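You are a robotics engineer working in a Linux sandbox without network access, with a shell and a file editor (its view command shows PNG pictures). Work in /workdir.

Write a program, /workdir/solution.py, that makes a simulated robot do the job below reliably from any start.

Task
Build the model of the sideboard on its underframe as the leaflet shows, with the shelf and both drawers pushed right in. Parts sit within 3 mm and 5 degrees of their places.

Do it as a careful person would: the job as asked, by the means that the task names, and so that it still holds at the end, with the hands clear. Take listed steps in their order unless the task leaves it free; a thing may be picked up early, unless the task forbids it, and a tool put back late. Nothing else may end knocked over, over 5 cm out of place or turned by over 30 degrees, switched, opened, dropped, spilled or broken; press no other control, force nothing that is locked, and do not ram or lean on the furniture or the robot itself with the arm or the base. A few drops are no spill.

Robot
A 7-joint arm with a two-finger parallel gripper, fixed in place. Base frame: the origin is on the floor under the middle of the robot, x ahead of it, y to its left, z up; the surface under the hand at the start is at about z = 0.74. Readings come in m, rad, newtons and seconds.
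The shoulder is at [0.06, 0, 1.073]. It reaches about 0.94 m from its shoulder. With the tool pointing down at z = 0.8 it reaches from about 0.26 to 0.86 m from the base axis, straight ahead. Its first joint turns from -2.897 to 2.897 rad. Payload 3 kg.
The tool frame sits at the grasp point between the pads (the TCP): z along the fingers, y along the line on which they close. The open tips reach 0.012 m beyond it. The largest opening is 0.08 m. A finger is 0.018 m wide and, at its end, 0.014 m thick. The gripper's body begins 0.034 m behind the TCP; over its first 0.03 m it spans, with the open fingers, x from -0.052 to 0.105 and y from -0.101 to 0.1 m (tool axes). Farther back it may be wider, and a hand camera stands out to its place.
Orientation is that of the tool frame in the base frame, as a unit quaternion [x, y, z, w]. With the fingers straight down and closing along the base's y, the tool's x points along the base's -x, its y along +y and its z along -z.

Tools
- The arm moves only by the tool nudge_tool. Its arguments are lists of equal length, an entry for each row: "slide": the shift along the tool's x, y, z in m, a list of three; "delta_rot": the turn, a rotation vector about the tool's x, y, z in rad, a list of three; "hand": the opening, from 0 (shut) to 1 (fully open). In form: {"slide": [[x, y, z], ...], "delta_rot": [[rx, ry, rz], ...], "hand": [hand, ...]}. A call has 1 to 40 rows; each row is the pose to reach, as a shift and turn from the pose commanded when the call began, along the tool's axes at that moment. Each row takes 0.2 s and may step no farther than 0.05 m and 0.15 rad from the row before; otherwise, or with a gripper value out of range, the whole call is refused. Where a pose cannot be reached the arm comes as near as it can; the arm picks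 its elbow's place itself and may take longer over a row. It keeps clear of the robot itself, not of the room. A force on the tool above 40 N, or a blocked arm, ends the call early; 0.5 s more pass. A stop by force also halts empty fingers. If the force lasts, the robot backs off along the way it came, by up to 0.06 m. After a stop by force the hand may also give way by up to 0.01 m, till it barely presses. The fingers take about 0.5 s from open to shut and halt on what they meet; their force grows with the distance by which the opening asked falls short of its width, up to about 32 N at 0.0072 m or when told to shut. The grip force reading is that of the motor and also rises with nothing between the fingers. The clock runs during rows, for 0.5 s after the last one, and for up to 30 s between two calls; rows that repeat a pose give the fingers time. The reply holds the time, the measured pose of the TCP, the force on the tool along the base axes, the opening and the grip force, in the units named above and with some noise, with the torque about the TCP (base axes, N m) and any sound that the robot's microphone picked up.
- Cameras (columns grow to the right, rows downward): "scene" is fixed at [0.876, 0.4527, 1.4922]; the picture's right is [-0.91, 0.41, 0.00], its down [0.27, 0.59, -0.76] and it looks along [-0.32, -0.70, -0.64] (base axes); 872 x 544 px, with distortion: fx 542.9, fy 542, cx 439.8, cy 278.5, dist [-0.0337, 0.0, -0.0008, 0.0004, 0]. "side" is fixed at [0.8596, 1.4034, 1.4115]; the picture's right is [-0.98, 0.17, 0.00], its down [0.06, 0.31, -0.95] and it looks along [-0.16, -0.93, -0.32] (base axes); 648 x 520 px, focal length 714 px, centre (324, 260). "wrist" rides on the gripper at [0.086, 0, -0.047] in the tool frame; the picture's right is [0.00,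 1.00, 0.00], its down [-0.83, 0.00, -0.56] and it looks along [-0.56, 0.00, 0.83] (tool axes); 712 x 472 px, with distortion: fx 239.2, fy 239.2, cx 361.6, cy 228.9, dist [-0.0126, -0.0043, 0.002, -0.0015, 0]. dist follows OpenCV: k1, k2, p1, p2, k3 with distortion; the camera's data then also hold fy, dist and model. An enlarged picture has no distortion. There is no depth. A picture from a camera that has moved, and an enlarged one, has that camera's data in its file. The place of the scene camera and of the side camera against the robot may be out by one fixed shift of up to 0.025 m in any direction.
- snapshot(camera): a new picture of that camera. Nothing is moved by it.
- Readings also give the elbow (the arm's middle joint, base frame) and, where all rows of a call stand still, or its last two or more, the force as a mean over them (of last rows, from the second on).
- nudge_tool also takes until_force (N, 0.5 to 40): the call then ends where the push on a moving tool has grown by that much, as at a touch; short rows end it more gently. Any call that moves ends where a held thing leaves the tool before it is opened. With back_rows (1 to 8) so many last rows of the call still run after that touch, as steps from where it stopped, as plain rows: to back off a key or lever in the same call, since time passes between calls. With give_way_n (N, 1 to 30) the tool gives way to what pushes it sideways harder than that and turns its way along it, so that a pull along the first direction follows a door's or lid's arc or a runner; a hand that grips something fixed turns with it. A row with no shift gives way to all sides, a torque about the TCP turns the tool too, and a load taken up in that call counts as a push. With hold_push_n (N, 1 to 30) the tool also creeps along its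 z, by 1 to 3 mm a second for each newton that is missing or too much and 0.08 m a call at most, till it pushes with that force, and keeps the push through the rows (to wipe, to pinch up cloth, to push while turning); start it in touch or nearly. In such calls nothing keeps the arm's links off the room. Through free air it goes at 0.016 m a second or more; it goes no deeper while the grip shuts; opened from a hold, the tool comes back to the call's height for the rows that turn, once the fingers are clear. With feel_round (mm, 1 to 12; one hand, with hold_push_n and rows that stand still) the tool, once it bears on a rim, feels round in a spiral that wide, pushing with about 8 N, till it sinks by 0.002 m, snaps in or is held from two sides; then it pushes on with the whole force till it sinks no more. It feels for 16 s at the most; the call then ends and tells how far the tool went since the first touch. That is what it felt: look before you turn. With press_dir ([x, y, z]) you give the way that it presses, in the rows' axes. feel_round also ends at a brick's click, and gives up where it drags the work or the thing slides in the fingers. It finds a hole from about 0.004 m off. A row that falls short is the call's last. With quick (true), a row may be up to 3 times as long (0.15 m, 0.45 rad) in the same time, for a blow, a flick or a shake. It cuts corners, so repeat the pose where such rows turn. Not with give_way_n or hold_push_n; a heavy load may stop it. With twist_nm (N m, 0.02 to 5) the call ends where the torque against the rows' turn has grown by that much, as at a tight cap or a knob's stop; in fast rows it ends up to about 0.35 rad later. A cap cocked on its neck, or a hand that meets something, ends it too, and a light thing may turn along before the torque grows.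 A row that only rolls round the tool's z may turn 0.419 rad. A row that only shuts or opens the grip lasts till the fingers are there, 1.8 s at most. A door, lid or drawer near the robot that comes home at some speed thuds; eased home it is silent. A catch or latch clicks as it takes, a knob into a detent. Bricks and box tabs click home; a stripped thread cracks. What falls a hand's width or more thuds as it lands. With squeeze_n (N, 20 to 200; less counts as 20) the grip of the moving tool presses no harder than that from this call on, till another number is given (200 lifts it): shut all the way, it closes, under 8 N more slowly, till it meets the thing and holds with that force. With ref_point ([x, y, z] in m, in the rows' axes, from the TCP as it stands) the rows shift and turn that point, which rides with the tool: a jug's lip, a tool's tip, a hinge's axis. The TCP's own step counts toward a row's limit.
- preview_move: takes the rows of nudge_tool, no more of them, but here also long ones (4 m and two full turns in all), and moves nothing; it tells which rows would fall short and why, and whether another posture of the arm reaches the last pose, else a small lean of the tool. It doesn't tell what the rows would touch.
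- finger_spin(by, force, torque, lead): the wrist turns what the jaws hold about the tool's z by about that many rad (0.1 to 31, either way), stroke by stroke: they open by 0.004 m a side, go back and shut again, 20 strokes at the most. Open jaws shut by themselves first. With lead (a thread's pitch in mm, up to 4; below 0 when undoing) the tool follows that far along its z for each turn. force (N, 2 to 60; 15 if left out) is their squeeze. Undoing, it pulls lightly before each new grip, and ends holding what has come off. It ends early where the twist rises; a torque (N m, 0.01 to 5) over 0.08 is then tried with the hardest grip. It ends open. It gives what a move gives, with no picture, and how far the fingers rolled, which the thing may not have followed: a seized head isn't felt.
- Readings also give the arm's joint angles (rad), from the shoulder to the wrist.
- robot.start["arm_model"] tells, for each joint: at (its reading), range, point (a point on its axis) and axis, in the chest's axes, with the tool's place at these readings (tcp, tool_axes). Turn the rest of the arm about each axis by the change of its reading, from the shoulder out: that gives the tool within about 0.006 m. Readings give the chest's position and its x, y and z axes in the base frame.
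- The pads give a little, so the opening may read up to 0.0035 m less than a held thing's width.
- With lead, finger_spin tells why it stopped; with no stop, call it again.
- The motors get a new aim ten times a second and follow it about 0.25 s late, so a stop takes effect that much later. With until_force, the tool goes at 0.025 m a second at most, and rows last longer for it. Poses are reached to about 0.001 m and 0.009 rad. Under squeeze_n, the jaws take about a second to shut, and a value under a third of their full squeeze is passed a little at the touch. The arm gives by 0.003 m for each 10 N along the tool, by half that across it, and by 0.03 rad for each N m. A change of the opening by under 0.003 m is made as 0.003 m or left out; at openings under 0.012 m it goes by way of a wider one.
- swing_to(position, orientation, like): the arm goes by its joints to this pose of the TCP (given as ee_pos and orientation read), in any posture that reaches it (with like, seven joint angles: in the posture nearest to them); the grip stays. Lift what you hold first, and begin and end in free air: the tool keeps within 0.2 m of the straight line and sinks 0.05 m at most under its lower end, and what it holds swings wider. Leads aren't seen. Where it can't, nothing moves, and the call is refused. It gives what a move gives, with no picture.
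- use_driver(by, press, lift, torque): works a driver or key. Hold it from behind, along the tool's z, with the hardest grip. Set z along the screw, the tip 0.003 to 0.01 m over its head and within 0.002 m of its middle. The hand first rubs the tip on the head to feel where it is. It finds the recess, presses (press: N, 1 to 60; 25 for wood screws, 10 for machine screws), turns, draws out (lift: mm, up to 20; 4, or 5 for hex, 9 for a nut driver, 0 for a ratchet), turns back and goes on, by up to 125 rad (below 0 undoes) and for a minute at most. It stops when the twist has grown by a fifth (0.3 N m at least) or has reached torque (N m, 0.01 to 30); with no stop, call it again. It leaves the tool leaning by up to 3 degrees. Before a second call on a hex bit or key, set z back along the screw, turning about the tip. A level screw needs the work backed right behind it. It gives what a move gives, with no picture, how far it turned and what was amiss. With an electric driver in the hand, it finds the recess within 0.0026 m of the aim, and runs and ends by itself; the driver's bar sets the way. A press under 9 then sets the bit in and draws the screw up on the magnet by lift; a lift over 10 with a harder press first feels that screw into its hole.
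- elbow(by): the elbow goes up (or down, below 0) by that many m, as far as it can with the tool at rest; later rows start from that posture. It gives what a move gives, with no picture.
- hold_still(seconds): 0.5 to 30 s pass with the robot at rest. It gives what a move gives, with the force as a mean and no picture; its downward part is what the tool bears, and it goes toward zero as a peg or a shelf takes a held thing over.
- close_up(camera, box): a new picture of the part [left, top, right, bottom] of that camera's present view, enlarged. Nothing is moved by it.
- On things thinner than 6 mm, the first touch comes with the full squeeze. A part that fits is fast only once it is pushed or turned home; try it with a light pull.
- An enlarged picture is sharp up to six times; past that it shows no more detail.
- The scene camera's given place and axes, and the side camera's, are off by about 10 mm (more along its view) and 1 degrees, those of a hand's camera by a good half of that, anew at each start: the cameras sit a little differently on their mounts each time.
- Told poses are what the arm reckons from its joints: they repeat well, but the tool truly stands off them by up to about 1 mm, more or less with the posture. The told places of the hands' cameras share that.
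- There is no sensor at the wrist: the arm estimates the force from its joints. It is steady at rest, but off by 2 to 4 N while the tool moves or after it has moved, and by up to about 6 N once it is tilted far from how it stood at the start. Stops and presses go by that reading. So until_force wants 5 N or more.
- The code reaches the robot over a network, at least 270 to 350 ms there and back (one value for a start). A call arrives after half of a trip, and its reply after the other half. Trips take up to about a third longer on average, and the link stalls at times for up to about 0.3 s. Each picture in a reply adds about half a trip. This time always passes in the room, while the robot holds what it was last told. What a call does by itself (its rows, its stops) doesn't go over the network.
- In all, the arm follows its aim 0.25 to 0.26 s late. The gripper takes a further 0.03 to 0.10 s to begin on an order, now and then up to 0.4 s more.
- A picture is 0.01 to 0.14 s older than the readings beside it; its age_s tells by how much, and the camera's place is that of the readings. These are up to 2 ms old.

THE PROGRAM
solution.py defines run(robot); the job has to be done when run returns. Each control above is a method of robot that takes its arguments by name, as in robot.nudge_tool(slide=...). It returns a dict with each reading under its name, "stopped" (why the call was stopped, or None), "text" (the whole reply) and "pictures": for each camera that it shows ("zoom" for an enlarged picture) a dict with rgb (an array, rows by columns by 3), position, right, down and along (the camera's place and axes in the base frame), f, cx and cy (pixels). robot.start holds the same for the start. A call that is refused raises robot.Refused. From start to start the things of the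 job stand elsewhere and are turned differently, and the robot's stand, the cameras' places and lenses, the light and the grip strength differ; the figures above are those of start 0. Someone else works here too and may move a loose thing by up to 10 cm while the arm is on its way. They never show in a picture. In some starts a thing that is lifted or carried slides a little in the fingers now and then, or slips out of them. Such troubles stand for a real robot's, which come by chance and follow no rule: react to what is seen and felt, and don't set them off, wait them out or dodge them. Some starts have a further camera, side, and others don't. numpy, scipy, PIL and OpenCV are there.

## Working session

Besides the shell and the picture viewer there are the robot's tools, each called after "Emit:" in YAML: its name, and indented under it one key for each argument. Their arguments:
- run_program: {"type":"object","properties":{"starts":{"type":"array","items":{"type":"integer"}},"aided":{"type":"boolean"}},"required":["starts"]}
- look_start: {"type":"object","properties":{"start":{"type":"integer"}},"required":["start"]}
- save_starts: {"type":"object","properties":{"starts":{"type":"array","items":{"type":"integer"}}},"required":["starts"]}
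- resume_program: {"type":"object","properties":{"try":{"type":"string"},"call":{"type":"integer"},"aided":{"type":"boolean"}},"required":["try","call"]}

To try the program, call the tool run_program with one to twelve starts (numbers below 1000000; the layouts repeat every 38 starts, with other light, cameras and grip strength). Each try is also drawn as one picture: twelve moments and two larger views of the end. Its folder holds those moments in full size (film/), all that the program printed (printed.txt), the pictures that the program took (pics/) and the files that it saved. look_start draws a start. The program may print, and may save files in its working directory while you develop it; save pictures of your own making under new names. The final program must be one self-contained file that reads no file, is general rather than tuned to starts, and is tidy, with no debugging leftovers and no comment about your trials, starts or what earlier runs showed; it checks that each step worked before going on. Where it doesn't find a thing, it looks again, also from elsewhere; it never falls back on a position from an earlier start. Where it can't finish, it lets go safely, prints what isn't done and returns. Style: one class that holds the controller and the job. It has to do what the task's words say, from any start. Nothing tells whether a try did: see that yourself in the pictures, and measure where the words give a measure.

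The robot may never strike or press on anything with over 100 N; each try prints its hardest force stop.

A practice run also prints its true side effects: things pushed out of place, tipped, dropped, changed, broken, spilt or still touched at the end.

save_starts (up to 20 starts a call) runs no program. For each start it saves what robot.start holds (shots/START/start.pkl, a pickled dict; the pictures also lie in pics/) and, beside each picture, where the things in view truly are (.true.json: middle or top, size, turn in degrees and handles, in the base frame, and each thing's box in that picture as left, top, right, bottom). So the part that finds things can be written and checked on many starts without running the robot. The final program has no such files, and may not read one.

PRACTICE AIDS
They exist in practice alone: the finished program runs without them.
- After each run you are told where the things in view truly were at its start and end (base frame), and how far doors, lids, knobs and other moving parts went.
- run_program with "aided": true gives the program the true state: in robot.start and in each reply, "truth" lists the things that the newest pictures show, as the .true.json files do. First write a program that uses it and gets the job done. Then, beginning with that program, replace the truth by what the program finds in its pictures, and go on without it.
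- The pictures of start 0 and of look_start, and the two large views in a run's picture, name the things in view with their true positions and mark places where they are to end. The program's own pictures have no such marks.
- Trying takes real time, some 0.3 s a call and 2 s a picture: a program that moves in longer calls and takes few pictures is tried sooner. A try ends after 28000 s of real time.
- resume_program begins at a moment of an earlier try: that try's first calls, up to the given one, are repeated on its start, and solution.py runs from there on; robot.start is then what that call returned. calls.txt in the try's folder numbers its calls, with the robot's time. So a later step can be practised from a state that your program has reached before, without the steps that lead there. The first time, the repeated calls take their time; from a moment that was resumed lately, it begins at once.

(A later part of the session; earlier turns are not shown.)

```bash
cd /workdir; ls; wc -l src/*.py; cat src/50_robot.py
```

```text
bc.sh
bl.sh
brief.sh
build.py
calan.pkl
cals.pkl
dev.py
dim.py
dr.py
dr.sh
e1.py
e2.py
e3.py
e4.py
ik.py
layouts.pkl
models.pkl
mont.py
old
pics
q.py
q2.py
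q3.py
q4.py
runs
shots
sim.py
simall.sh
solution.py
src
start0
sub.py
t_cal.py
t_find.py
truth.py
v
x
    61 src/10_geom.py
   137 src/15_arm.py
    69 src/17_joints.py
   142 src/20_shapes.py
   131 src/25_kit.py
   180 src/30_vision.py
   182 src/35_find.py
   297 src/50_robot.py
   114 src/60_handle.py
   290 src/65_handle.py
   283 src/70_job.py
     4 src/80_run.py
    86 src/90_dev.py
  1976 total
# ---------------------------------------------------------------- the job

LYING = np.array([5 * MM, 5 * MM, 0.3 * MM, 0.002, 0.002, 0.1])
TAPS = [(0, 0)] + [(radius * MM * np.cos(angle), radius * MM * np.sin(angle))
                   for radius, count in ((1.3, 4), (2.2, 8)) for angle in np.arange(count) * 2 * np.pi / count]
ROBOT_COLUMN = (EYE, np.array([box((-150, 170), 280, (0, 1200))]))


class Stuck(Exception):
    """The job can't go on."""


class Lost(Exception):
    """The part is no longer in the fingers."""


class Sideboard:
    """Drives the arm and builds the model."""

    def __init__(self, robot):
        self.robot = robot
        self.reply = robot.start
        self.offset = np.zeros(3)
        self.offsets = []
        self.arm = make_arm(robot.start)
        self.aim = self.tool()
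        self.aim_doubt = 1.0
        self.opening = WIDEST
        self.correction = EYE
        self.lens = make_view(robot.start["pictures"]["wrist"], WIDEST, EYE)
        self.table = TABLE_HEIGHT
        self.things = []
        self.model = None
        self.held = None
        self.hold = EYE
        self.grip = None
        self.ground = None
        self.failed_grips = []
        self.done = 0

    # ------------------------------------------------------------ moving

    def tool(self):
        """The measured pose of the tool, in the frame in which the wrist camera is told."""
        return pose(self.reply["ee_pos"] + self.offset, Rotation.from_quat(self.reply["orientation"]).as_matrix())

    def heed(self, reply):
        """Keep the readings of a move, and see that the part is still in the fingers."""
        self.reply = reply
        if self.held:
            gone = reply["gripper_width"] < self.grip.width / 3
            if reply["stopped"] or not gone:
                self.held.pose = self.tool() @ self.hold
            if gone:
                self.held, self.aim, self.aim_doubt = None, self.tool(), 1.0
                log('LOST', reply['stopped'])  #DEV
                raise Lost

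    def send(self, rows, free=True, **options):
        """Go through these poses; tells whether the arm got to the last one.

        Rows count from the commanded pose, which is never told, so it is reckoned along and
        drawn toward the readings whenever the tool stands free.
        """
        while rows:
            steps = list(itertools.takewhile(lambda step: norm(rotvec(step)) < 2.9, (inv(self.aim) @ row for row in rows[:ROWS])))
            self.heed(self.robot.nudge_tool(slide=[step[:3, 3].tolist() for step in steps],
                                            delta_rot=[rotvec(step).tolist() for step in steps],
                                            hand=[self.opening / WIDEST] * len(steps), **options))
            self.aim, rows = rows[len(steps) - 1], rows[len(steps):]
            miss = inv(self.aim) @ self.tool()
            if self.reply["stopped"] or norm(miss[:3, 3]) > 0.012 or norm(rotvec(miss)) > 0.06:
                self.aim, self.aim_doubt = self.tool(), 1.0
                return False
            if free:
                way = max(norm(step[:3, 3]) for step in steps)
                shift_doubt = self.aim_doubt * (1 + (way / 0.08) ** 2)
                self.aim = self.aim @ pose(miss[:3, 3] * shift_doubt / (1 + shift_doubt),
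                                           rotvec(miss) * self.aim_doubt / (1 + self.aim_doubt))
                self.aim_doubt = self.aim_doubt / (1 + self.aim_doubt) + 0.002
        return True

    def line(self, goal, step=0.02, rest=1, **options):
        return self.send(rows_between(self.aim, goal, step) + [goal] * rest, **options)

    def set_hand(self, opening, **options):
        self.opening = float(np.clip(opening, 0, WIDEST))
        self.send([self.aim], free=False, **options)

    def stands(self, thing, without=()):
        return not any(thing is other for other in (self.held, *without))

    def solids(self, *without):
        """All that stands on the table."""
        return [solid for thing in self.things if self.stands(thing, without) for solid in placed(SHAPES[thing.kind], thing.pose)]

    def travel(self, goal, *then):
        """Go to a pose in free air, swivelling the arm on the way so that it also gets to the poses after it."""
        ahead = [row for a, b in zip((goal, *then), then) for row in rows_between(a, b)]
        blocked, margin = [], 0.025

        def plan(rows):
            return next_swivel(self.arm, self.reply["joint angles"], [self.aim] + rows, ahead, blocked)

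        def easiest_route():
            tried = []
            for higher, inward, lean, toll, fair in ((0, 0, 0, 0, 20), (0.11, 0, 0, 5, 300), (0.11, 0.18, 0, 100, 300), (0.05, 0.05, -0.85, 100, 0)):
                rows = self.route(goal, margin + higher, inward, lean)
                tried.append((plan(rows)[2] + toll, rows))
                log('     plan cost %.1f' % tried[-1][0], higher, inward)  #DEV
                if tried[-1][0] < fair:
                    break
            return min(tried, key=lambda route: route[0])[1]

        rows = easiest_route()
        for _ in range(40):
            count, posture, _ = plan(rows)
            if not self.send(rows[:count]):
                blocked.append(self.reply["joint angles"])
                margin += 0.08 * bool(self.reply["stopped"])
                if len(blocked) > 5:
                    break
                rows = easiest_route()
            elif posture is None:
                return
            else:
                rows = rows[count:] or [goal]
                if not self.swivel(posture):
                    blocked.append(posture)
        if norm(goal[:3, 3] - self.aim[:3, 3]) > 0.04 or norm(rotvec(inv(goal) @ self.aim)) > 0.3:
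            raise Stuck("the arm doesn't get to where it has to be")

    def swivel(self, posture):
        """Change the arm's posture with the tool where it is; tells whether the robot did it."""
        way = norm(posture - self.reply["joint angles"])
        try:
            self.heed(self.robot.swing_to(position=self.reply["ee_pos"], orientation=self.reply["orientation"], like=posture.tolist()))
        except self.robot.Refused:
            log('NOTE swivel refused', posture)  #DEV
            return False
        log('     swivel', posture, np.array(self.reply['joint angles']), pv(inv(self.aim) @ self.tool()), self.reply['stopped'] or '')  #DEV
        self.aim, self.aim_doubt = self.tool(), 1.0
        return norm(posture - self.reply["joint angles"]) < min(0.4, 0.1 + 0.5 * way)

    def hazards(self):
        """A map of how hard it is to get a part back that falls there: on or behind the model, off the table or on the robot."""
        back = apply(self.model.pose, np.array(list(itertools.product((-0.6, 0.6), (0.02, 0.5), [0]))))
        model = apply(self.model.pose, corners(SHAPES["bottom board"]) * (1, 2, 1))
        gap = np.vstack([model, apply(self.all_of("leaflet")[0].pose, corners(SHAPES["leaflet"]))])
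        return (2 * (depth_map(model) > -0.03) + np.clip(depth_map(back) / 0.02, 0, 1) * np.clip(9 + depth_map(gap) / 0.015, 2, 9)
                + 3 * (self.ground < -0.01) + 100 * height_map([ROBOT_COLUMN], 0.01))

    def route(self, goal, margin, inward, lean):
        """Rows to the goal, clear of all things; a part in the hand goes low and, where it can, over bare table in front.

        With inward, they begin by going so far toward the robot and leaning the hand so, which gives the wrist room to turn.
        """
        if margin < 0.05 and norm(goal[:3, 3] - self.aim[:3, 3]) < 0.03 and norm(rotvec(inv(goal) @ self.aim)) < 0.3:
            return rows_between(self.aim, goal) + [goal]
        tops = height_map(self.solids(), 0.016)
        heights = np.maximum(tops, self.table + 0.02) + margin
        points = filling([(EYE, hand_boxes(max(self.opening, self.reply["gripper_width"])))], 0.02)
        if self.held:
            load = filling([(self.hold, SHAPES[self.held.kind].hull[None])], 0.02)
            points = np.vstack([points, load])
            risks = (tops > 0) + 4 * (tops > self.table + 0.06) + self.hazards()

        def cost(polar):
            tools = from_polar(*polar.T)
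            awkward = 4 * cramp(polar) + np.maximum(0, [stretch(tools) - ARM_LENGTH + 0.02, 0.26 - stretch(tools)]).sum(0) / 0.004
            if self.held:
                awkward += 4 * risks[cells_of(carried(load, tools))].mean(1) + (polar[:, 2] - self.table) / 0.05
            return np.sum(1 + awkward) + np.abs(np.diff(polar[:, 2])).sum() / 0.02

        start, end = to_polar(self.aim), to_polar(goal)
        firsts, lasts = (polars_round(tool, 0.13, *wider * bool(self.held)) for tool, wider in ((self.aim, [0.22, 0.33]), (goal, [0.26])))
        firsts = [np.r_[start[0], max(start[1] - inward, 0.36), start[2:4], 0, lean]] if inward else firsts
        ways = (lowest_way([start, first, last, end], points, heights, 0 if self.held else self.table + 0.125)
                for first in firsts for last in lasts if min(first[1], last[1]) >= min(start[1], end[1], NEAREST))
        across = [within_reach(tool) for tool in from_polar(*min(ways, key=cost).T)]
        stops = [self.aim, across[0], *across[:-1:3], across[-1], across[-1], goal, goal]
        return [row for a, b in zip(stops, stops[1:]) for row in rows_between(a, b, ROW_SHIFT + MM, ROW_TURN + 0.005)]

    # ------------------------------------------------------------ seeing

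    def look(self, points=None):
        """A view from the wrist, enlarged to these points if any are given."""
        reply = None
        if points is not None:
            view = self.lens
            view.pose = self.tool() @ CAMERA_MOUNT @ self.correction
            size = np.array(view.image.shape[1::-1])
            pixels = project(view, points)
            pixels = pixels[in_picture(view, pixels)]
            if len(pixels):
                low, high = pixels.min(0), pixels.max(0)
                half = size / 2 * np.clip(((high - low + 30) / size).max(), 0.17, 1)
                middle = np.clip((low + high) / 2, half, size - half)
                if half[0] < 0.42 * size[0]:
                    reply = self.robot.close_up(camera="wrist", box=np.r_[middle - half, middle + half].astype(int).tolist())
        reply = reply or self.robot.snapshot(camera="wrist")
        view = make_view(next(iter(reply["pictures"].values())), self.reply["gripper_width"], self.correction)
        self.offsets.append(view.tool[:3, 3] - self.reply["ee_pos"])
        change = np.median(self.offsets[-9:], 0) - self.offset
        self.offset, self.aim = self.offset + change, shifted(self.aim, change)
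        if self.held:
            view.hand += placed(SHAPES[self.held.kind], view.tool @ self.hold)
        return view

    def add(self, kind, where, base=None, seat=None):
        self.things.append(SimpleNamespace(kind=kind, pose=where, home=where, handled=False, base=base, seat=seat))
        return self.things[-1]

    def all_of(self, kind):
        return [thing for thing in self.things if thing.kind == kind]

    def members(self, base):
        return [thing for thing in self.things if thing.base is base]

    def whole(self, base, *without):
        """The shape of a thing with all that sits in it."""
        return join([(SHAPES[part.kind], inv(base.pose) @ part.pose) for part in [base] + self.members(base) if self.stands(part, without)])

    def shift_whole(self, base, where):
        for part in self.members(base):
            part.pose = where @ inv(base.pose) @ part.pose
        base.pose = where

    def find(self, views, shape, levels, middle, reach, without=(), two_ways=True, rest=EYE, count=10):
        """Places for a shape that rests so on the table, clear of the known things and of each other, the best first."""
        others, resting = self.solids(*without), join([(shape, rest)])
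        taken, fits, seen = others + [ROBOT_COLUMN], [], []

        def is_free(where):
            return clearance([(where @ rest, shape.hull[None])], taken) > -8 * MM

        for guess in filter(is_free, likely_poses(views, resting, self.table, levels, middle, reach, np.pi * (2 - two_ways), count)):
            guess = search_pose(views, resting, guess, others, (5 * MM, 5 * MM, 0, 0, 0, 0.04), 4)
            fits += [fit_pose(views, resting, guess @ turn, others, LYING) for turn in (EYE, HALF_TURN)[:1 + two_ways]]
        for fit in sorted(fits, key=lambda fit: -fit.support):
            if fit.count > 40 and is_free(fit.pose):
                fit.pose = fit.pose @ rest
                seen.append(fit)
                taken.append((fit.pose, shape.hull[None]))
        return seen

    def survey(self):
        """Look over the table, learn how the camera sits, and find the kit."""
        scene = self.robot.start["pictures"]["scene"]
        spot = scene["position"] + scene["along"] * (self.table - scene["position"][2]) / scene["along"][2]
        bearing = np.arctan2(*(spot - SHOULDER)[1::-1])
        middle = from_polar(bearing, 0.45, self.table)[:3, 3]
        side = 1 if to_polar(self.aim)[0] > bearing else -1
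        self.line(shifted(self.aim, UP * (1.1 - self.aim[2, 3])), 0.04, 0)
        tours = ([(0.65 * side, 0.38, 1.08), (0.55 * side, 0.54, 1.1, 0.9 * side), (0.1 * side, 0.52, 1.08, 1.7), (0, 0.42, 1.1, 3.0, 0, -0.3),
                  (0, 0.36, 1.04), (-0.1 * side, 0.52, 1.08, -1.5), (-0.55 * side, 0.54, 1.1, -0.9 * side), (-0.65 * side, 0.38, 1.08)],
                 [(-side, 0.5, 1.06, 0.8), (-0.3 * side, 0.45, 1.03, 0.5), (0.3 * side, 0.45, 1.03, -0.5), (side, 0.5, 1.06, -0.8)])
        views = []
        for tour in tours:
            for turn, *rest in tour:
                self.travel(from_polar(bearing + turn, *rest))
                views.append(self.look())
            self.correction, self.table, marks = calibrate(views, middle)
            if marks > 60 and self.find_kit(views, middle):
                return
        raise Stuck("the kit was not found on the table")

    def find_kit(self, views, middle):
        self.things = []
        for kind, number, least in (("bottom board", 2, 0.7), ("top board", 2, 0.7), ("underframe", 1, 0.65), ("upright rack", 1, 0.55),
                                    ("panel rack", 1, 0.55), ("drawer", 2, 0.62), ("leaflet", 1, 0.6)):
            contents = RACK_CONTENTS.get(kind, [])
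            shape = join([(SHAPES[kind], EYE)] + [(SHAPES[name], in_slot(k)) for k, name in enumerate(contents)])
            fits = self.find(views, shape, LEVELS[kind], middle, 0.65, two_ways=kind not in ("upright rack", "leaflet"))[:number]
            if len(fits) < number or fits[-1].support < least:
                return False
            for fit in fits:
                if kind == "underframe" and fit.pose[:3, 1] @ (fit.pose[:3, 3] - SHOULDER) < 0:
                    fit.pose = fit.pose @ HALF_TURN
                base = self.add(kind, fit.pose)
                if kind == "drawer":
                    self.tell_front(views, base)
                for k, name in enumerate(contents):
                    self.add(name, fit.pose @ in_slot(k), base, in_slot(k))
        self.model = self.all_of("underframe")[0]
        feet = np.vstack([apply(thing.pose, corners(SHAPES[thing.kind]))[:, :2] for thing in self.things if thing.kind != "leaflet"])
        self.ground = depth_map(feet)
        return True

    def tell_front(self, views, drawer):
        """Turn what is known of a drawer so that its dark wall is its front."""
        rims = np.array([[(x, y, 39) for x in range(-24, 25, 4)] for y in (-37.5, 37.5)]) * MM
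        front, back = brightness(views, apply(drawer.pose, rims), self.solids(drawer))
        log('     front %.2f' % (front / back))  #DEV
        if front > back:
            drawer.pose = drawer.pose @ HALF_TURN
```

```bash
cd /workdir; cat src/10_geom.py src/15_arm.py src/17_joints.py src/25_kit.py
```

```text
import itertools
from contextlib import suppress
from types import SimpleNamespace

import cv2
import numpy as np
from scipy import fft
from scipy.ndimage import gaussian_filter
from scipy.optimize import least_squares
from scipy.spatial.transform import Rotation

MM = 0.001
EYE = np.eye(4)


# ---------------------------------------------------------------- poses (4 x 4 matrices)

def pose(position=(0, 0, 0), turn=(0, 0, 0)):
    """A pose from a position and a rotation vector or matrix."""
    turn = np.asarray(turn, float)
    result = np.eye(4)
    result[:3, :3] = turn if turn.ndim == 2 else Rotation.from_rotvec(turn).as_matrix()
    result[:3, 3] = position
    return result


def flat(x, y, z=0.0, yaw=0.0):
    return pose((x, y, z), (0, 0, yaw))


def at_mm(x, y, z, degrees=0):
    return flat(x * MM, y * MM, z * MM, np.radians(degrees))


def inv(a):
    return pose(-a[:3, :3].T @ a[:3, 3], a[:3, :3].T)


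def apply(a, points):
    return np.asarray(points, float) @ a[:3, :3].T + a[:3, 3]


def shifted(a, by):
    return pose(a[:3, 3] + by, a[:3, :3])


def rotvec(a):
    return Rotation.from_matrix(a[:3, :3]).as_rotvec()


def yaw_of(a):
    return np.arctan2(a[1, 0], a[0, 0])


def wrap(angle):
    return (angle + np.pi) % (2 * np.pi) - np.pi


def norm(v, axis=-1):
    return np.linalg.norm(v, axis=axis)

# ---------------------------------------------------------------- the arm and its hand

SHOULDER = np.array([0.06, 0.0, 1.073])
DOWN = np.diag([-1.0, 1.0, -1.0])
UP = np.array([0.0, 0.0, 1.0])
CAMERA_MOUNT = pose((0.0858, 0.0, -0.0479), Rotation.from_euler("zy", (np.pi / 2, -0.5974)).as_matrix())
TABLE_HEIGHT = 0.74
WIDEST = 0.08
ROW_SHIFT, ROW_TURN, ROWS = 0.045, 0.14, 40
STRIDE = 0.01
MAST = np.array([-0.15, 0.17])
TWIST_LIMITS = (-2.07, 3.64)
UPPER_ARM, FOREARM = 0.3266, 0.3928
ARM_LENGTH = UPPER_ARM + FOREARM
NEAREST = 0.3
WRIST_ROLL = np.array([0, 0, 0, 0, 1, 0, -1])


def to_polar(tool):
    """Bearing and distance from the shoulder, height, twist of the hand and its lean."""
    x, y = tool[:2, 3] - SHOULDER[:2]
    bearing = np.arctan2(y, x)
    turn = flat(0, 0, 0, -bearing)[:3, :3] @ tool[:3, :3]
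    axis = np.cross(-UP, turn[:, 2])
    lean = axis / max(norm(axis), 1e-9) * np.arctan2(norm(axis), -turn[2, 2])
    middle = np.mean(TWIST_LIMITS)
    twist = middle + wrap(yaw_of(pose(turn=-lean)[:3, :3] @ turn @ DOWN) - middle)
    return np.array([bearing, np.hypot(x, y), tool[2, 3], twist, lean[0], lean[1]])


def from_polar(*values):
    """The tool pose, or a row of them; with no twist and lean it points down, its camera toward the robot."""
    bearing, radius, height, twist, lean_x, lean_y = np.broadcast_arrays(*values, *[0.0] * (6 - len(values)))
    heading, lean, roll = (Rotation.from_rotvec(turn) for turn in (
        np.multiply.outer(bearing, UP), np.stack([lean_x, lean_y, 0 * lean_x], -1), np.multiply.outer(twist, UP)))
    result = np.zeros(bearing.shape + (4, 4)) + EYE
    result[..., :3, :3] = (heading * lean * roll).as_matrix() @ DOWN
    result[..., :3, 3] = np.stack([SHOULDER[0] + radius * np.cos(bearing), radius * np.sin(bearing), height], -1)
    return result


def stretch(tool):
    """How far the wrist is from the shoulder at this tool pose, or at a row of them."""
    to_hand = tool[..., :3, 3] - 0.207 * tool[..., :3, 2] - SHOULDER
    along = (to_hand * tool[..., :3, 2]).sum(-1)
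    return np.hypot(along, np.sqrt(norm(to_hand) ** 2 - along ** 2) - 0.088)


def cramp(polar):
    """Zero where the wrist has room to bend back for these polar values, above one where it may not."""
    _, radius, height, _, _, lean = polar.T
    wrist = radius + 1j * (height - SHOULDER[2]) - (0.088 - 0.207j) * np.exp(-1j * lean)
    fold = np.arccos(np.clip((FOREARM ** 2 + abs(wrist) ** 2 - UPPER_ARM ** 2) / (2 * FOREARM * abs(wrist)), -1, 1))
    return np.maximum(0, fold - np.angle(wrist) - lean - 1.75) / 0.15


def within_reach(tool):
    """The pose, drawn toward the robot if the arm is too short for it, or away if it is too near."""
    outward = (tool[:3, 3] - SHOULDER) * (1, 1, 0)
    return shifted(tool, outward / norm(outward) * (max(0, NEAREST - norm(outward)) - 1.1 * max(0, stretch(tool) - ARM_LENGTH + 0.006)))


def strain(tool):
    """Zero where the arm gets to this pose with ease, above one where it may not."""
    twist = to_polar(tool)[3]
    return (max(0, stretch(tool) - ARM_LENGTH + 0.02) / 0.012
            + max(0, TWIST_LIMITS[0] + 0.3 - twist, twist - TWIST_LIMITS[1] + 0.3) / 0.4)


def rows_between(start, end, shift=ROW_SHIFT, turn=ROW_TURN):
    """Poses on the straight way from start to end."""
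    way, spin = end[:3, 3] - start[:3, 3], rotvec(inv(start) @ end)
    count = int(np.ceil(max(norm(way) / shift, norm(spin) / turn, 1e-6)))
    return [shifted(start @ pose(turn=spin * part), way * part) for part in np.arange(1, count + 1) / count]


def way_around(start, end):
    """Polar values, a short step apart, on the way round the robot from one set of them to another."""
    change = np.abs(end - start)
    way = np.hypot(change[0] * max(start[1], end[1]), change[1])
    spin = np.hypot(abs((end - start)[[0, 3]].sum()), norm(change[4:])) + change[0] * max(norm(start[4:]), norm(end[4:]))
    return np.linspace(start, end, 1 + int(np.ceil(max(way / STRIDE, spin / 0.045))))[1:]


def polars_round(tool, *radii):
    """The polar values of a tool pose, and of places on rings round it."""
    own = to_polar(tool)
    return [own] + [np.r_[to_polar(shifted(tool, radius * flat(0, 0, 0, yaw_of(tool) + angle)[:3, 0]))[:2], own[2:]]
                    for radius in radii for angle in np.arange(8) * np.pi / 4]


def carried(points, tools):
    """Where these points of the tool are at each of a row of its poses."""
    return points @ tools[:, :3, :3].transpose(0, 2, 1) + tools[:, None, :3, 3]


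def lowest_way(stops, points, heights, cruise):
    """Polar values on the way by these stops, as low as a map of heights lets these points of the tool go.

    With a height to cruise at, the tool climbs to it gently and doesn't dip between the ends.
    """
    polar = np.vstack([stops[0]] + [way_around(a, b) for a, b in zip(stops, stops[1:])])
    ends, steps = np.array([stops[0][2], stops[-1][2]]), np.abs(np.subtract.outer(*[np.arange(len(polar))] * 2))
    spots = carried(points, from_polar(*(polar * (1, 1, 0, 1, 1, 1)).T))
    least = (heights[cells_of(spots)] - spots[..., 2]).max(1)
    least[[0, -1]] = np.maximum(least[[0, -1]], ends)
    if cruise:
        least = np.maximum(least, np.minimum(max(cruise, ends.min()), (ends + 0.4 * STRIDE * steps[:, [0, -1]]).min(1)))
    polar[:, 2] = (least - STRIDE * np.maximum(steps - 2, 0)).max(1)
    return polar


def hand_boxes(opening):
    """Boxes round the fingers, the body, the camera and the wrist, in the tool frame."""
    half = opening / MM / 2
    fingers = [box(width, (side * half, side * (half + thickness)), span) for side in (-1, 1)
               for width, thickness, span in ((18, 14, (-8, 12)), (21, 20, (-20, -8)), (21, 27, (-34, -20)))]
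    return np.array(fingers + [box(46, 202, (-55, -34)), box(63, 202, (-100, -55)), box((-52, -28), 60, (-85, -45)),
                               box((30, 107), 30, (-100, -44)), box(96, 96, (-260, -100))])


def lowest_point(tool, opening):
    return filling([(tool, hand_boxes(opening))], 1)[:, 2].min()


def tool_at(x, y, z, yaw=0, lean=0):
    """A tool pose in a thing's frame (mm, degrees).

    With no yaw it closes along y, its camera toward -x; a lean above zero lifts the camera.
    """
    return at_mm(x, y, z, yaw) @ pose(turn=DOWN) @ pose(turn=(0, np.radians(lean), 0))


def make_grip(tool, width, spare, toll=0):
    """A grip on a part so wide, for which the fingers open so much wider (mm); one with a toll is a second choice."""
    return SimpleNamespace(pose=tool, width=width * MM, opening=min((width + spare) * MM, WIDEST), toll=toll)

def make_arm(start):
    model = {name: np.array(values) for name, values in start["arm_model"].items()}
    chest = np.array(start["chest position"])
    return SimpleNamespace(at=model["at"], ends=model["range"].T, points=model["point"] + chest,
                           axes=model["axis"] / norm(model["axis"])[:, None], tcp=model["tcp"] + chest,
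                           turn=Rotation.from_matrix(model["tool_axes"].T))


def arm_at(arm, postures):
    """For rows of joint angles: the tool's place and turn, and the points and axes of the joints."""
    turn, shift = Rotation.identity(len(postures)), np.zeros((len(postures), 3))
    points, axes = [], []
    for point, axis, angles in zip(arm.points, arm.axes, (postures - arm.at).T):
        points.append(turn.apply(point) + shift)
        axes.append(turn.apply(axis))
        turn = turn * Rotation.from_rotvec(np.outer(angles, axis))
        shift = points[-1] - turn.apply(point)
    return turn.apply(arm.tcp) + shift, turn * arm.turn, np.stack(points, 1), np.stack(axes, 1)


def follow(arm, postures, tool):
    """Bring each posture to the tool pose by the least turns of its joints; also gives how each can swivel there."""
    for _ in range(3):
        place, turn, points, axes = arm_at(arm, postures)
        miss = np.c_[tool[:3, 3] - place, 0.2 * (Rotation.from_matrix(tool[:3, :3]) * turn.inv()).as_rotvec()]
        slopes = np.concatenate([np.cross(axes, place[:, None] - points), 0.2 * axes], 2)
        inverse = slopes @ np.linalg.inv(slopes.transpose(0, 2, 1) @ slopes + 1e-5 * np.eye(6))
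        postures = postures + np.clip(np.einsum("njk,nk->nj", inverse, miss), -0.4, 0.4)
    idle = np.eye(7) - inverse @ slopes.transpose(0, 2, 1)
    swivel = idle[np.arange(len(idle)), norm(idle).argmax(1)]
    return postures, swivel / norm(swivel)[:, None]


def discomfort(arm, postures, tool, blocked):
    """High for postures that miss the pose, are wound up, near a joint's end, near the robot or like a blocked one."""
    place, _, points, axes = arm_at(arm, postures)
    elbow, hand = points[:, 3], np.stack([points[:, 5], points[:, 6], (points[:, 6] + place) / 2], 1)
    shoulder = SHOULDER + np.array([[-0.1], [0], [0.1]]) * axes[:, 1, None]
    shortfalls = np.c_[(0.25 - np.minimum(postures - arm.ends[0], arm.ends[1] - postures)) / 0.15,
                       (0.23 - norm(hand[:, :, None] - shoulder[:, None]).min((1, 2))) / 0.05,
                       (0.19 - norm(elbow[:, :2] - MAST)) / 0.07, (1.15 - elbow[:, 2]) / 0.12]
    return ((np.maximum(shortfalls, 0) ** 4).sum(1) + norm(tool[:3, 3] - place) / 0.003 + 0.1 * postures[:, 2] ** 2 + 0.03 * postures[:, 4] ** 2
            + sum(10 * np.exp(-(norm(postures - posture) / 0.4) ** 2) for posture in blocked))


def next_swivel(arm, posture, rows, ahead, blocked):
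    """After how many rows the arm should first swivel to get through them and those ahead, to which posture, and how hard it all is."""
    for swivels in (0, 5):
        postures, costs, firsts = np.array([posture]), np.zeros(1), [None]
        for count, row in enumerate(rows + ahead + (rows + ahead)[-1:] * 6):
            before, (postures, ways) = postures, follow(arm, postures, row)
            costs = costs + 0.5 * discomfort(arm, postures, row, blocked) + (norm(postures - before) / 0.5) ** 4
            fresh = np.arange(len(costs) * (count < len(rows) and count % 2 == 0))
            for _ in range(swivels):
                if not len(fresh):
                    break
                known, fresh = len(costs), np.tile(fresh, 4)
                steps = 0.6 * np.where(np.arange(len(fresh))[:, None] < len(fresh) / 2, ways[fresh], WRIST_ROLL)
                turned, turned_ways = follow(arm, postures[fresh] + steps * np.repeat([1, -1, 1, -1], len(fresh) // 4)[:, None], row)
                added = 0.7 + discomfort(arm, turned, row, blocked) + 100 * (norm(turned - postures[fresh]) > 1.2)
                firsts += [firsts[k] or (count, posture) for k, posture in zip(fresh, turned)]
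                postures, ways, costs = np.vstack([postures, turned]), np.vstack([ways, turned_ways]), np.r_[costs, costs[fresh] + added]
                order = np.argsort(costs)
                kept = order[np.sort(np.unique(np.rint(postures[order][:, [2, 4]] / 0.3), axis=0, return_index=True)[1])[:80]]
                postures, ways, costs, firsts = postures[kept], ways[kept], costs[kept], [firsts[k] for k in kept]
                fresh = np.flatnonzero(kept >= known)
        if costs.min() < 1.5:
            break
    return *(firsts[np.argmin(costs)] or (len(rows) - 1, None)), costs.min()
# ---------------------------------------------------------------- the kit (mm)
# The model's x runs along it, its y to the back. Plates have their thickness along their own x.

STATIONS = (-163, -78, 0, 78, 163)
BAYS = [(a + b) / 2 for a, b in zip(STATIONS, STATIONS[1:])]
RACK_SLOTS = [-87.5 + 35 * k for k in range(6)]
MORTISES = [box(about(x, 7.7), 16.7, (0, 11)) for x in STATIONS]
UPRIGHT = [box(7, 89.5, (10.5, 96.5))] + [box(7, about(y, 16), (0, 107)) for y in (-22.5, 22.5)]
LEAFLET_SLOPE = pose(turn=(np.pi / 3, 0, 0))
KNOB = at_mm(0, -51.3, 19.35) @ pose(turn=(np.pi / 2, 0, 0))
HALF_TURN = flat(0, 0, 0, np.pi)


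def rack_shape(slot):
    return make_shape([box(200, 100, (0, 30))], [box(about(x, slot), 100, (8, 30)) for x in RACK_SLOTS])


SHAPES = {
    "underframe": make_shape([box(300, about(y, 14), (24, 36)) for y in (-22.5, 22.5)]
                             + [box(about(x, 18), 84, (0, 24)) for x in (-135, 135)],
                             rings=[(at_mm(x, y, 44), 1.8) for x in (-120, 120) for y in (-22.5, 22.5)]),
    "bottom board": make_shape([box(342, 44.6, (0, 11))], MORTISES + [box(319, (13.3, 19.0), (5, 11))],
                               [(at_mm(x, 0, 11), 3.35) for x in (-120, 120)]),
    "top board": make_shape([box(348, 44.6, (0, 11))], MORTISES),
    "upright": make_shape(UPRIGHT),
    "grooved upright": make_shape(UPRIGHT, [box((-3.5, -1.1), 89.5, (50.5, 56.5))]),
    "wide panel": make_shape([box(5, 76.6, (0, 94))]),
    "narrow panel": make_shape([box(5, 69.5, (0, 94))]),
    "door": make_shape([box(5, 77, (0, 94))]),
    "shelf": make_shape([box(5, 74.4, (0, 80.5))]),
    "drawer": make_shape([box(69.8, 80, (0, 38.7))], [box(61.8, (-35, 36), (3, 38.7))], [(KNOB, 5.3)]),
    "upright rack": rack_shape(8.4),
    "panel rack": rack_shape(6.4),
    "leaflet": join([(make_shape([box(420, (6, 306), (-2, 0)), box((8, 191), (30, 80), (0, 0.3))]), LEAFLET_SLOPE)]),
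}
# Heights of the edges by which a thing is found from above.
LEVELS = {"underframe": (36,), "bottom board": (11,), "top board": (11,), "drawer": (38.7,), "upright rack": (30, 104.5, 115),
          "panel rack": (30, 102), "leaflet": (5, 26, 69, 265)}
PANELS = ("wide panel", "narrow panel", "door")
RACK_CONTENTS = {
    "upright rack": ["grooved upright"] * 2 + ["upright"] * 3 + ["shelf"],
    "panel rack": ["door", "door", "wide panel", "narrow panel", "narrow panel", "wide panel"],
}
PLATES = {kind for contents in RACK_CONTENTS.values() for kind in contents}
PARTS = PLATES | {"bottom board", "top board", "drawer"}


def in_slot(index):
    """Where a plate stands in a rack."""
    return at_mm(RACK_SLOTS[index], 0, 8)


def board_grips(depth, off_middle=0):
    """Across the board, the finger tips so many mm below its top."""
    return [make_grip(tool_at(x, 0, 23 - depth, yaw), 44.6, 7.4) for yaw in (0, 180) for x in {off_middle, -off_middle}]


def face_grips(kind):
    """On a plate's two faces, from above."""
    thickness, height = (7, 79) if "upright" in kind else (5, 78)
    return [make_grip(tool_at(0, 0, height, yaw), thickness, 9) for yaw in (90, -90)]


def drawer_grips(*leans):
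    """Across a drawer at its front, the hand leaning back from the model."""
    return [make_grip(tool_at(0, -37, 36, 90, -lean), 69.8, 11) for lean in leans]


def spare_grips(kind):
    """Grips by which to move a part that stands or lies badly."""
    if "board" in kind:
        return [grip for depth in (9, 4.5) for off_middle in (0, 35, 70, 105) for grip in board_grips(depth, off_middle)]
    if kind == "drawer":
        places = ([(0, y, 90, 69.8) for y in (0, -25, 25)] + [(x, y, 90, 4) for x in (-32.9, 32.9) for y in (-10, 10)]
                  + [(x, y, 0, width) for x in (-18, 18) for y, width in ((38, 4), (-37.5, 5))])
        return [make_grip(tool_at(x, y, 33, yaw + turn, lean), width, 11, 0.2 * (width < 10))
                for x, y, yaw, width in places for turn in (0, 180) for lean in (0, 20, -20, 30)]
    thickness, width, height = np.ptp(SHAPES[kind].hull, axis=0) / MM
    shoulder = height - 10.5 * ("upright" in kind)
    on_faces = [tool_at(0, side * (width / 2 - 9), shoulder - 9, yaw, 45 * side * np.sign(yaw)) for side in (1, -1) for yaw in (90, -90)]
    width, standing, places, inward = (61, 109.5, [106.3], 0.2) if "upright" in kind else (width, height - 6, [height - 18, height / 2], 0)
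    on_edges = []
    for side, yaw in ((1, 0), (-1, 180)):
        on_edges += [tool_at(side * inward * lean, 0, standing, yaw, lean) for lean in (15, 20, 25, 30, 35)]
        on_edges += [tool_at(-side * (lift - thickness / 2), 0, place - deeper, yaw, -lean) @ turn for place in places
                     for lean, lift, deeper, turn in ((45, 15.2, 0, EYE), (90, 12.3, 0, EYE), (90, 12.3, 0, HALF_TURN), (125, 15.3, 3.5, HALF_TURN))
                     if lean > 45 or place > height / 2]
    return [make_grip(tool, width, 10) for tool in on_edges] + [make_grip(tool, thickness, 14, 0.9) for tool in on_faces]


def next_grip(kind, rest):
    """The tool pose by which a part is best taken again from where it is put down to rest."""
    if kind not in PLATES:
        return (drawer_grips(28) if kind == "drawer" else board_grips(9))[0].pose
    return rest @ (SHELF_GRIPS if kind == "shelf" else face_grips(kind))[0].pose if rest[2, 2] > 0.5 else tool_at(0, -45, 15, -90, 45)


def upper_face(kind, where):
    """Points on the face of a part that looks up."""
    hull, face = SHAPES[kind].hull, np.eye(3)[np.abs(where[2, :3]).argmax()]
    shares = np.array(list(itertools.product((-0.3, 0, 0.3), repeat=3))) * (1 - face) + 0.5 * np.sign(where[2, :3]) * face
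    return apply(where, hull.mean(0) + np.unique(shares, axis=0) * np.ptp(hull, axis=0))


def like_poses(kind):
    """The turns of a part that change nothing: a plate may stand on either end."""
    return [EYE, pose((0, 0, SHAPES[kind].hull[1, 2]), (np.pi, 0, 0))][:1 + (kind in PLATES)]


def lying(kind, roll=0, pitch=0, height=0):
    """Poses of a part with its middle over the origin and its lowest corner so high; a plate's top end is toward -y."""
    faces = [pose(turn=[[0, -side, 0], [0, 0, -1], [side, 0, 0]]) for side in (1, -1)] if kind in PLATES else [EYE]
    turns = [pose(turn=np.radians((roll, pitch, 0))) @ face for face in faces]
    spots = [apply(turn, corners(SHAPES[kind])) for turn in turns]
    return [shifted(turn, (*-points.mean(0)[:2], height * MM - points[:, 2].min())) for turn, points in zip(turns, spots)]


def leaning(kind):
    """Poses of a part that has come to rest on or against something."""
    if kind in PLATES:
        tilts = [(0, 0)] + [tilt for angle in (10, 25, 40, 57, 73, 90) for tilt in ((-angle, 0), (0, angle))]
        return [lying(kind, *tilt, height)[0] for tilt in tilts for height in (0, 14, 30, 47) if height != 14 or not any(tilt)]
    tilts = [(0, 0), (0, 4), (0, 8), (0, 13), (0, 20)] + [(angle, 0) for angle in (15, -15, 35, -35, 55, -55)]
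    return [lying(kind, *tilt, height)[0] for tilt in tilts for height in (0, 11, 24, 38) if not any(tilt) or height in (0, 38)]


SHELF_LEVEL = pose(turn=[[0, 1, 0], [0, 0, -1], [-1, 0, 0]])
SHELF_PIVOT = at_mm(0, 0, 4)
SHELF_GRIPS = [make_grip(tool_at(0, 0, 69.5, 180, 52) @ inv(SHELF_PIVOT), 74.4, 10)]
BAY_DEPTH = 80.9 * MM
```

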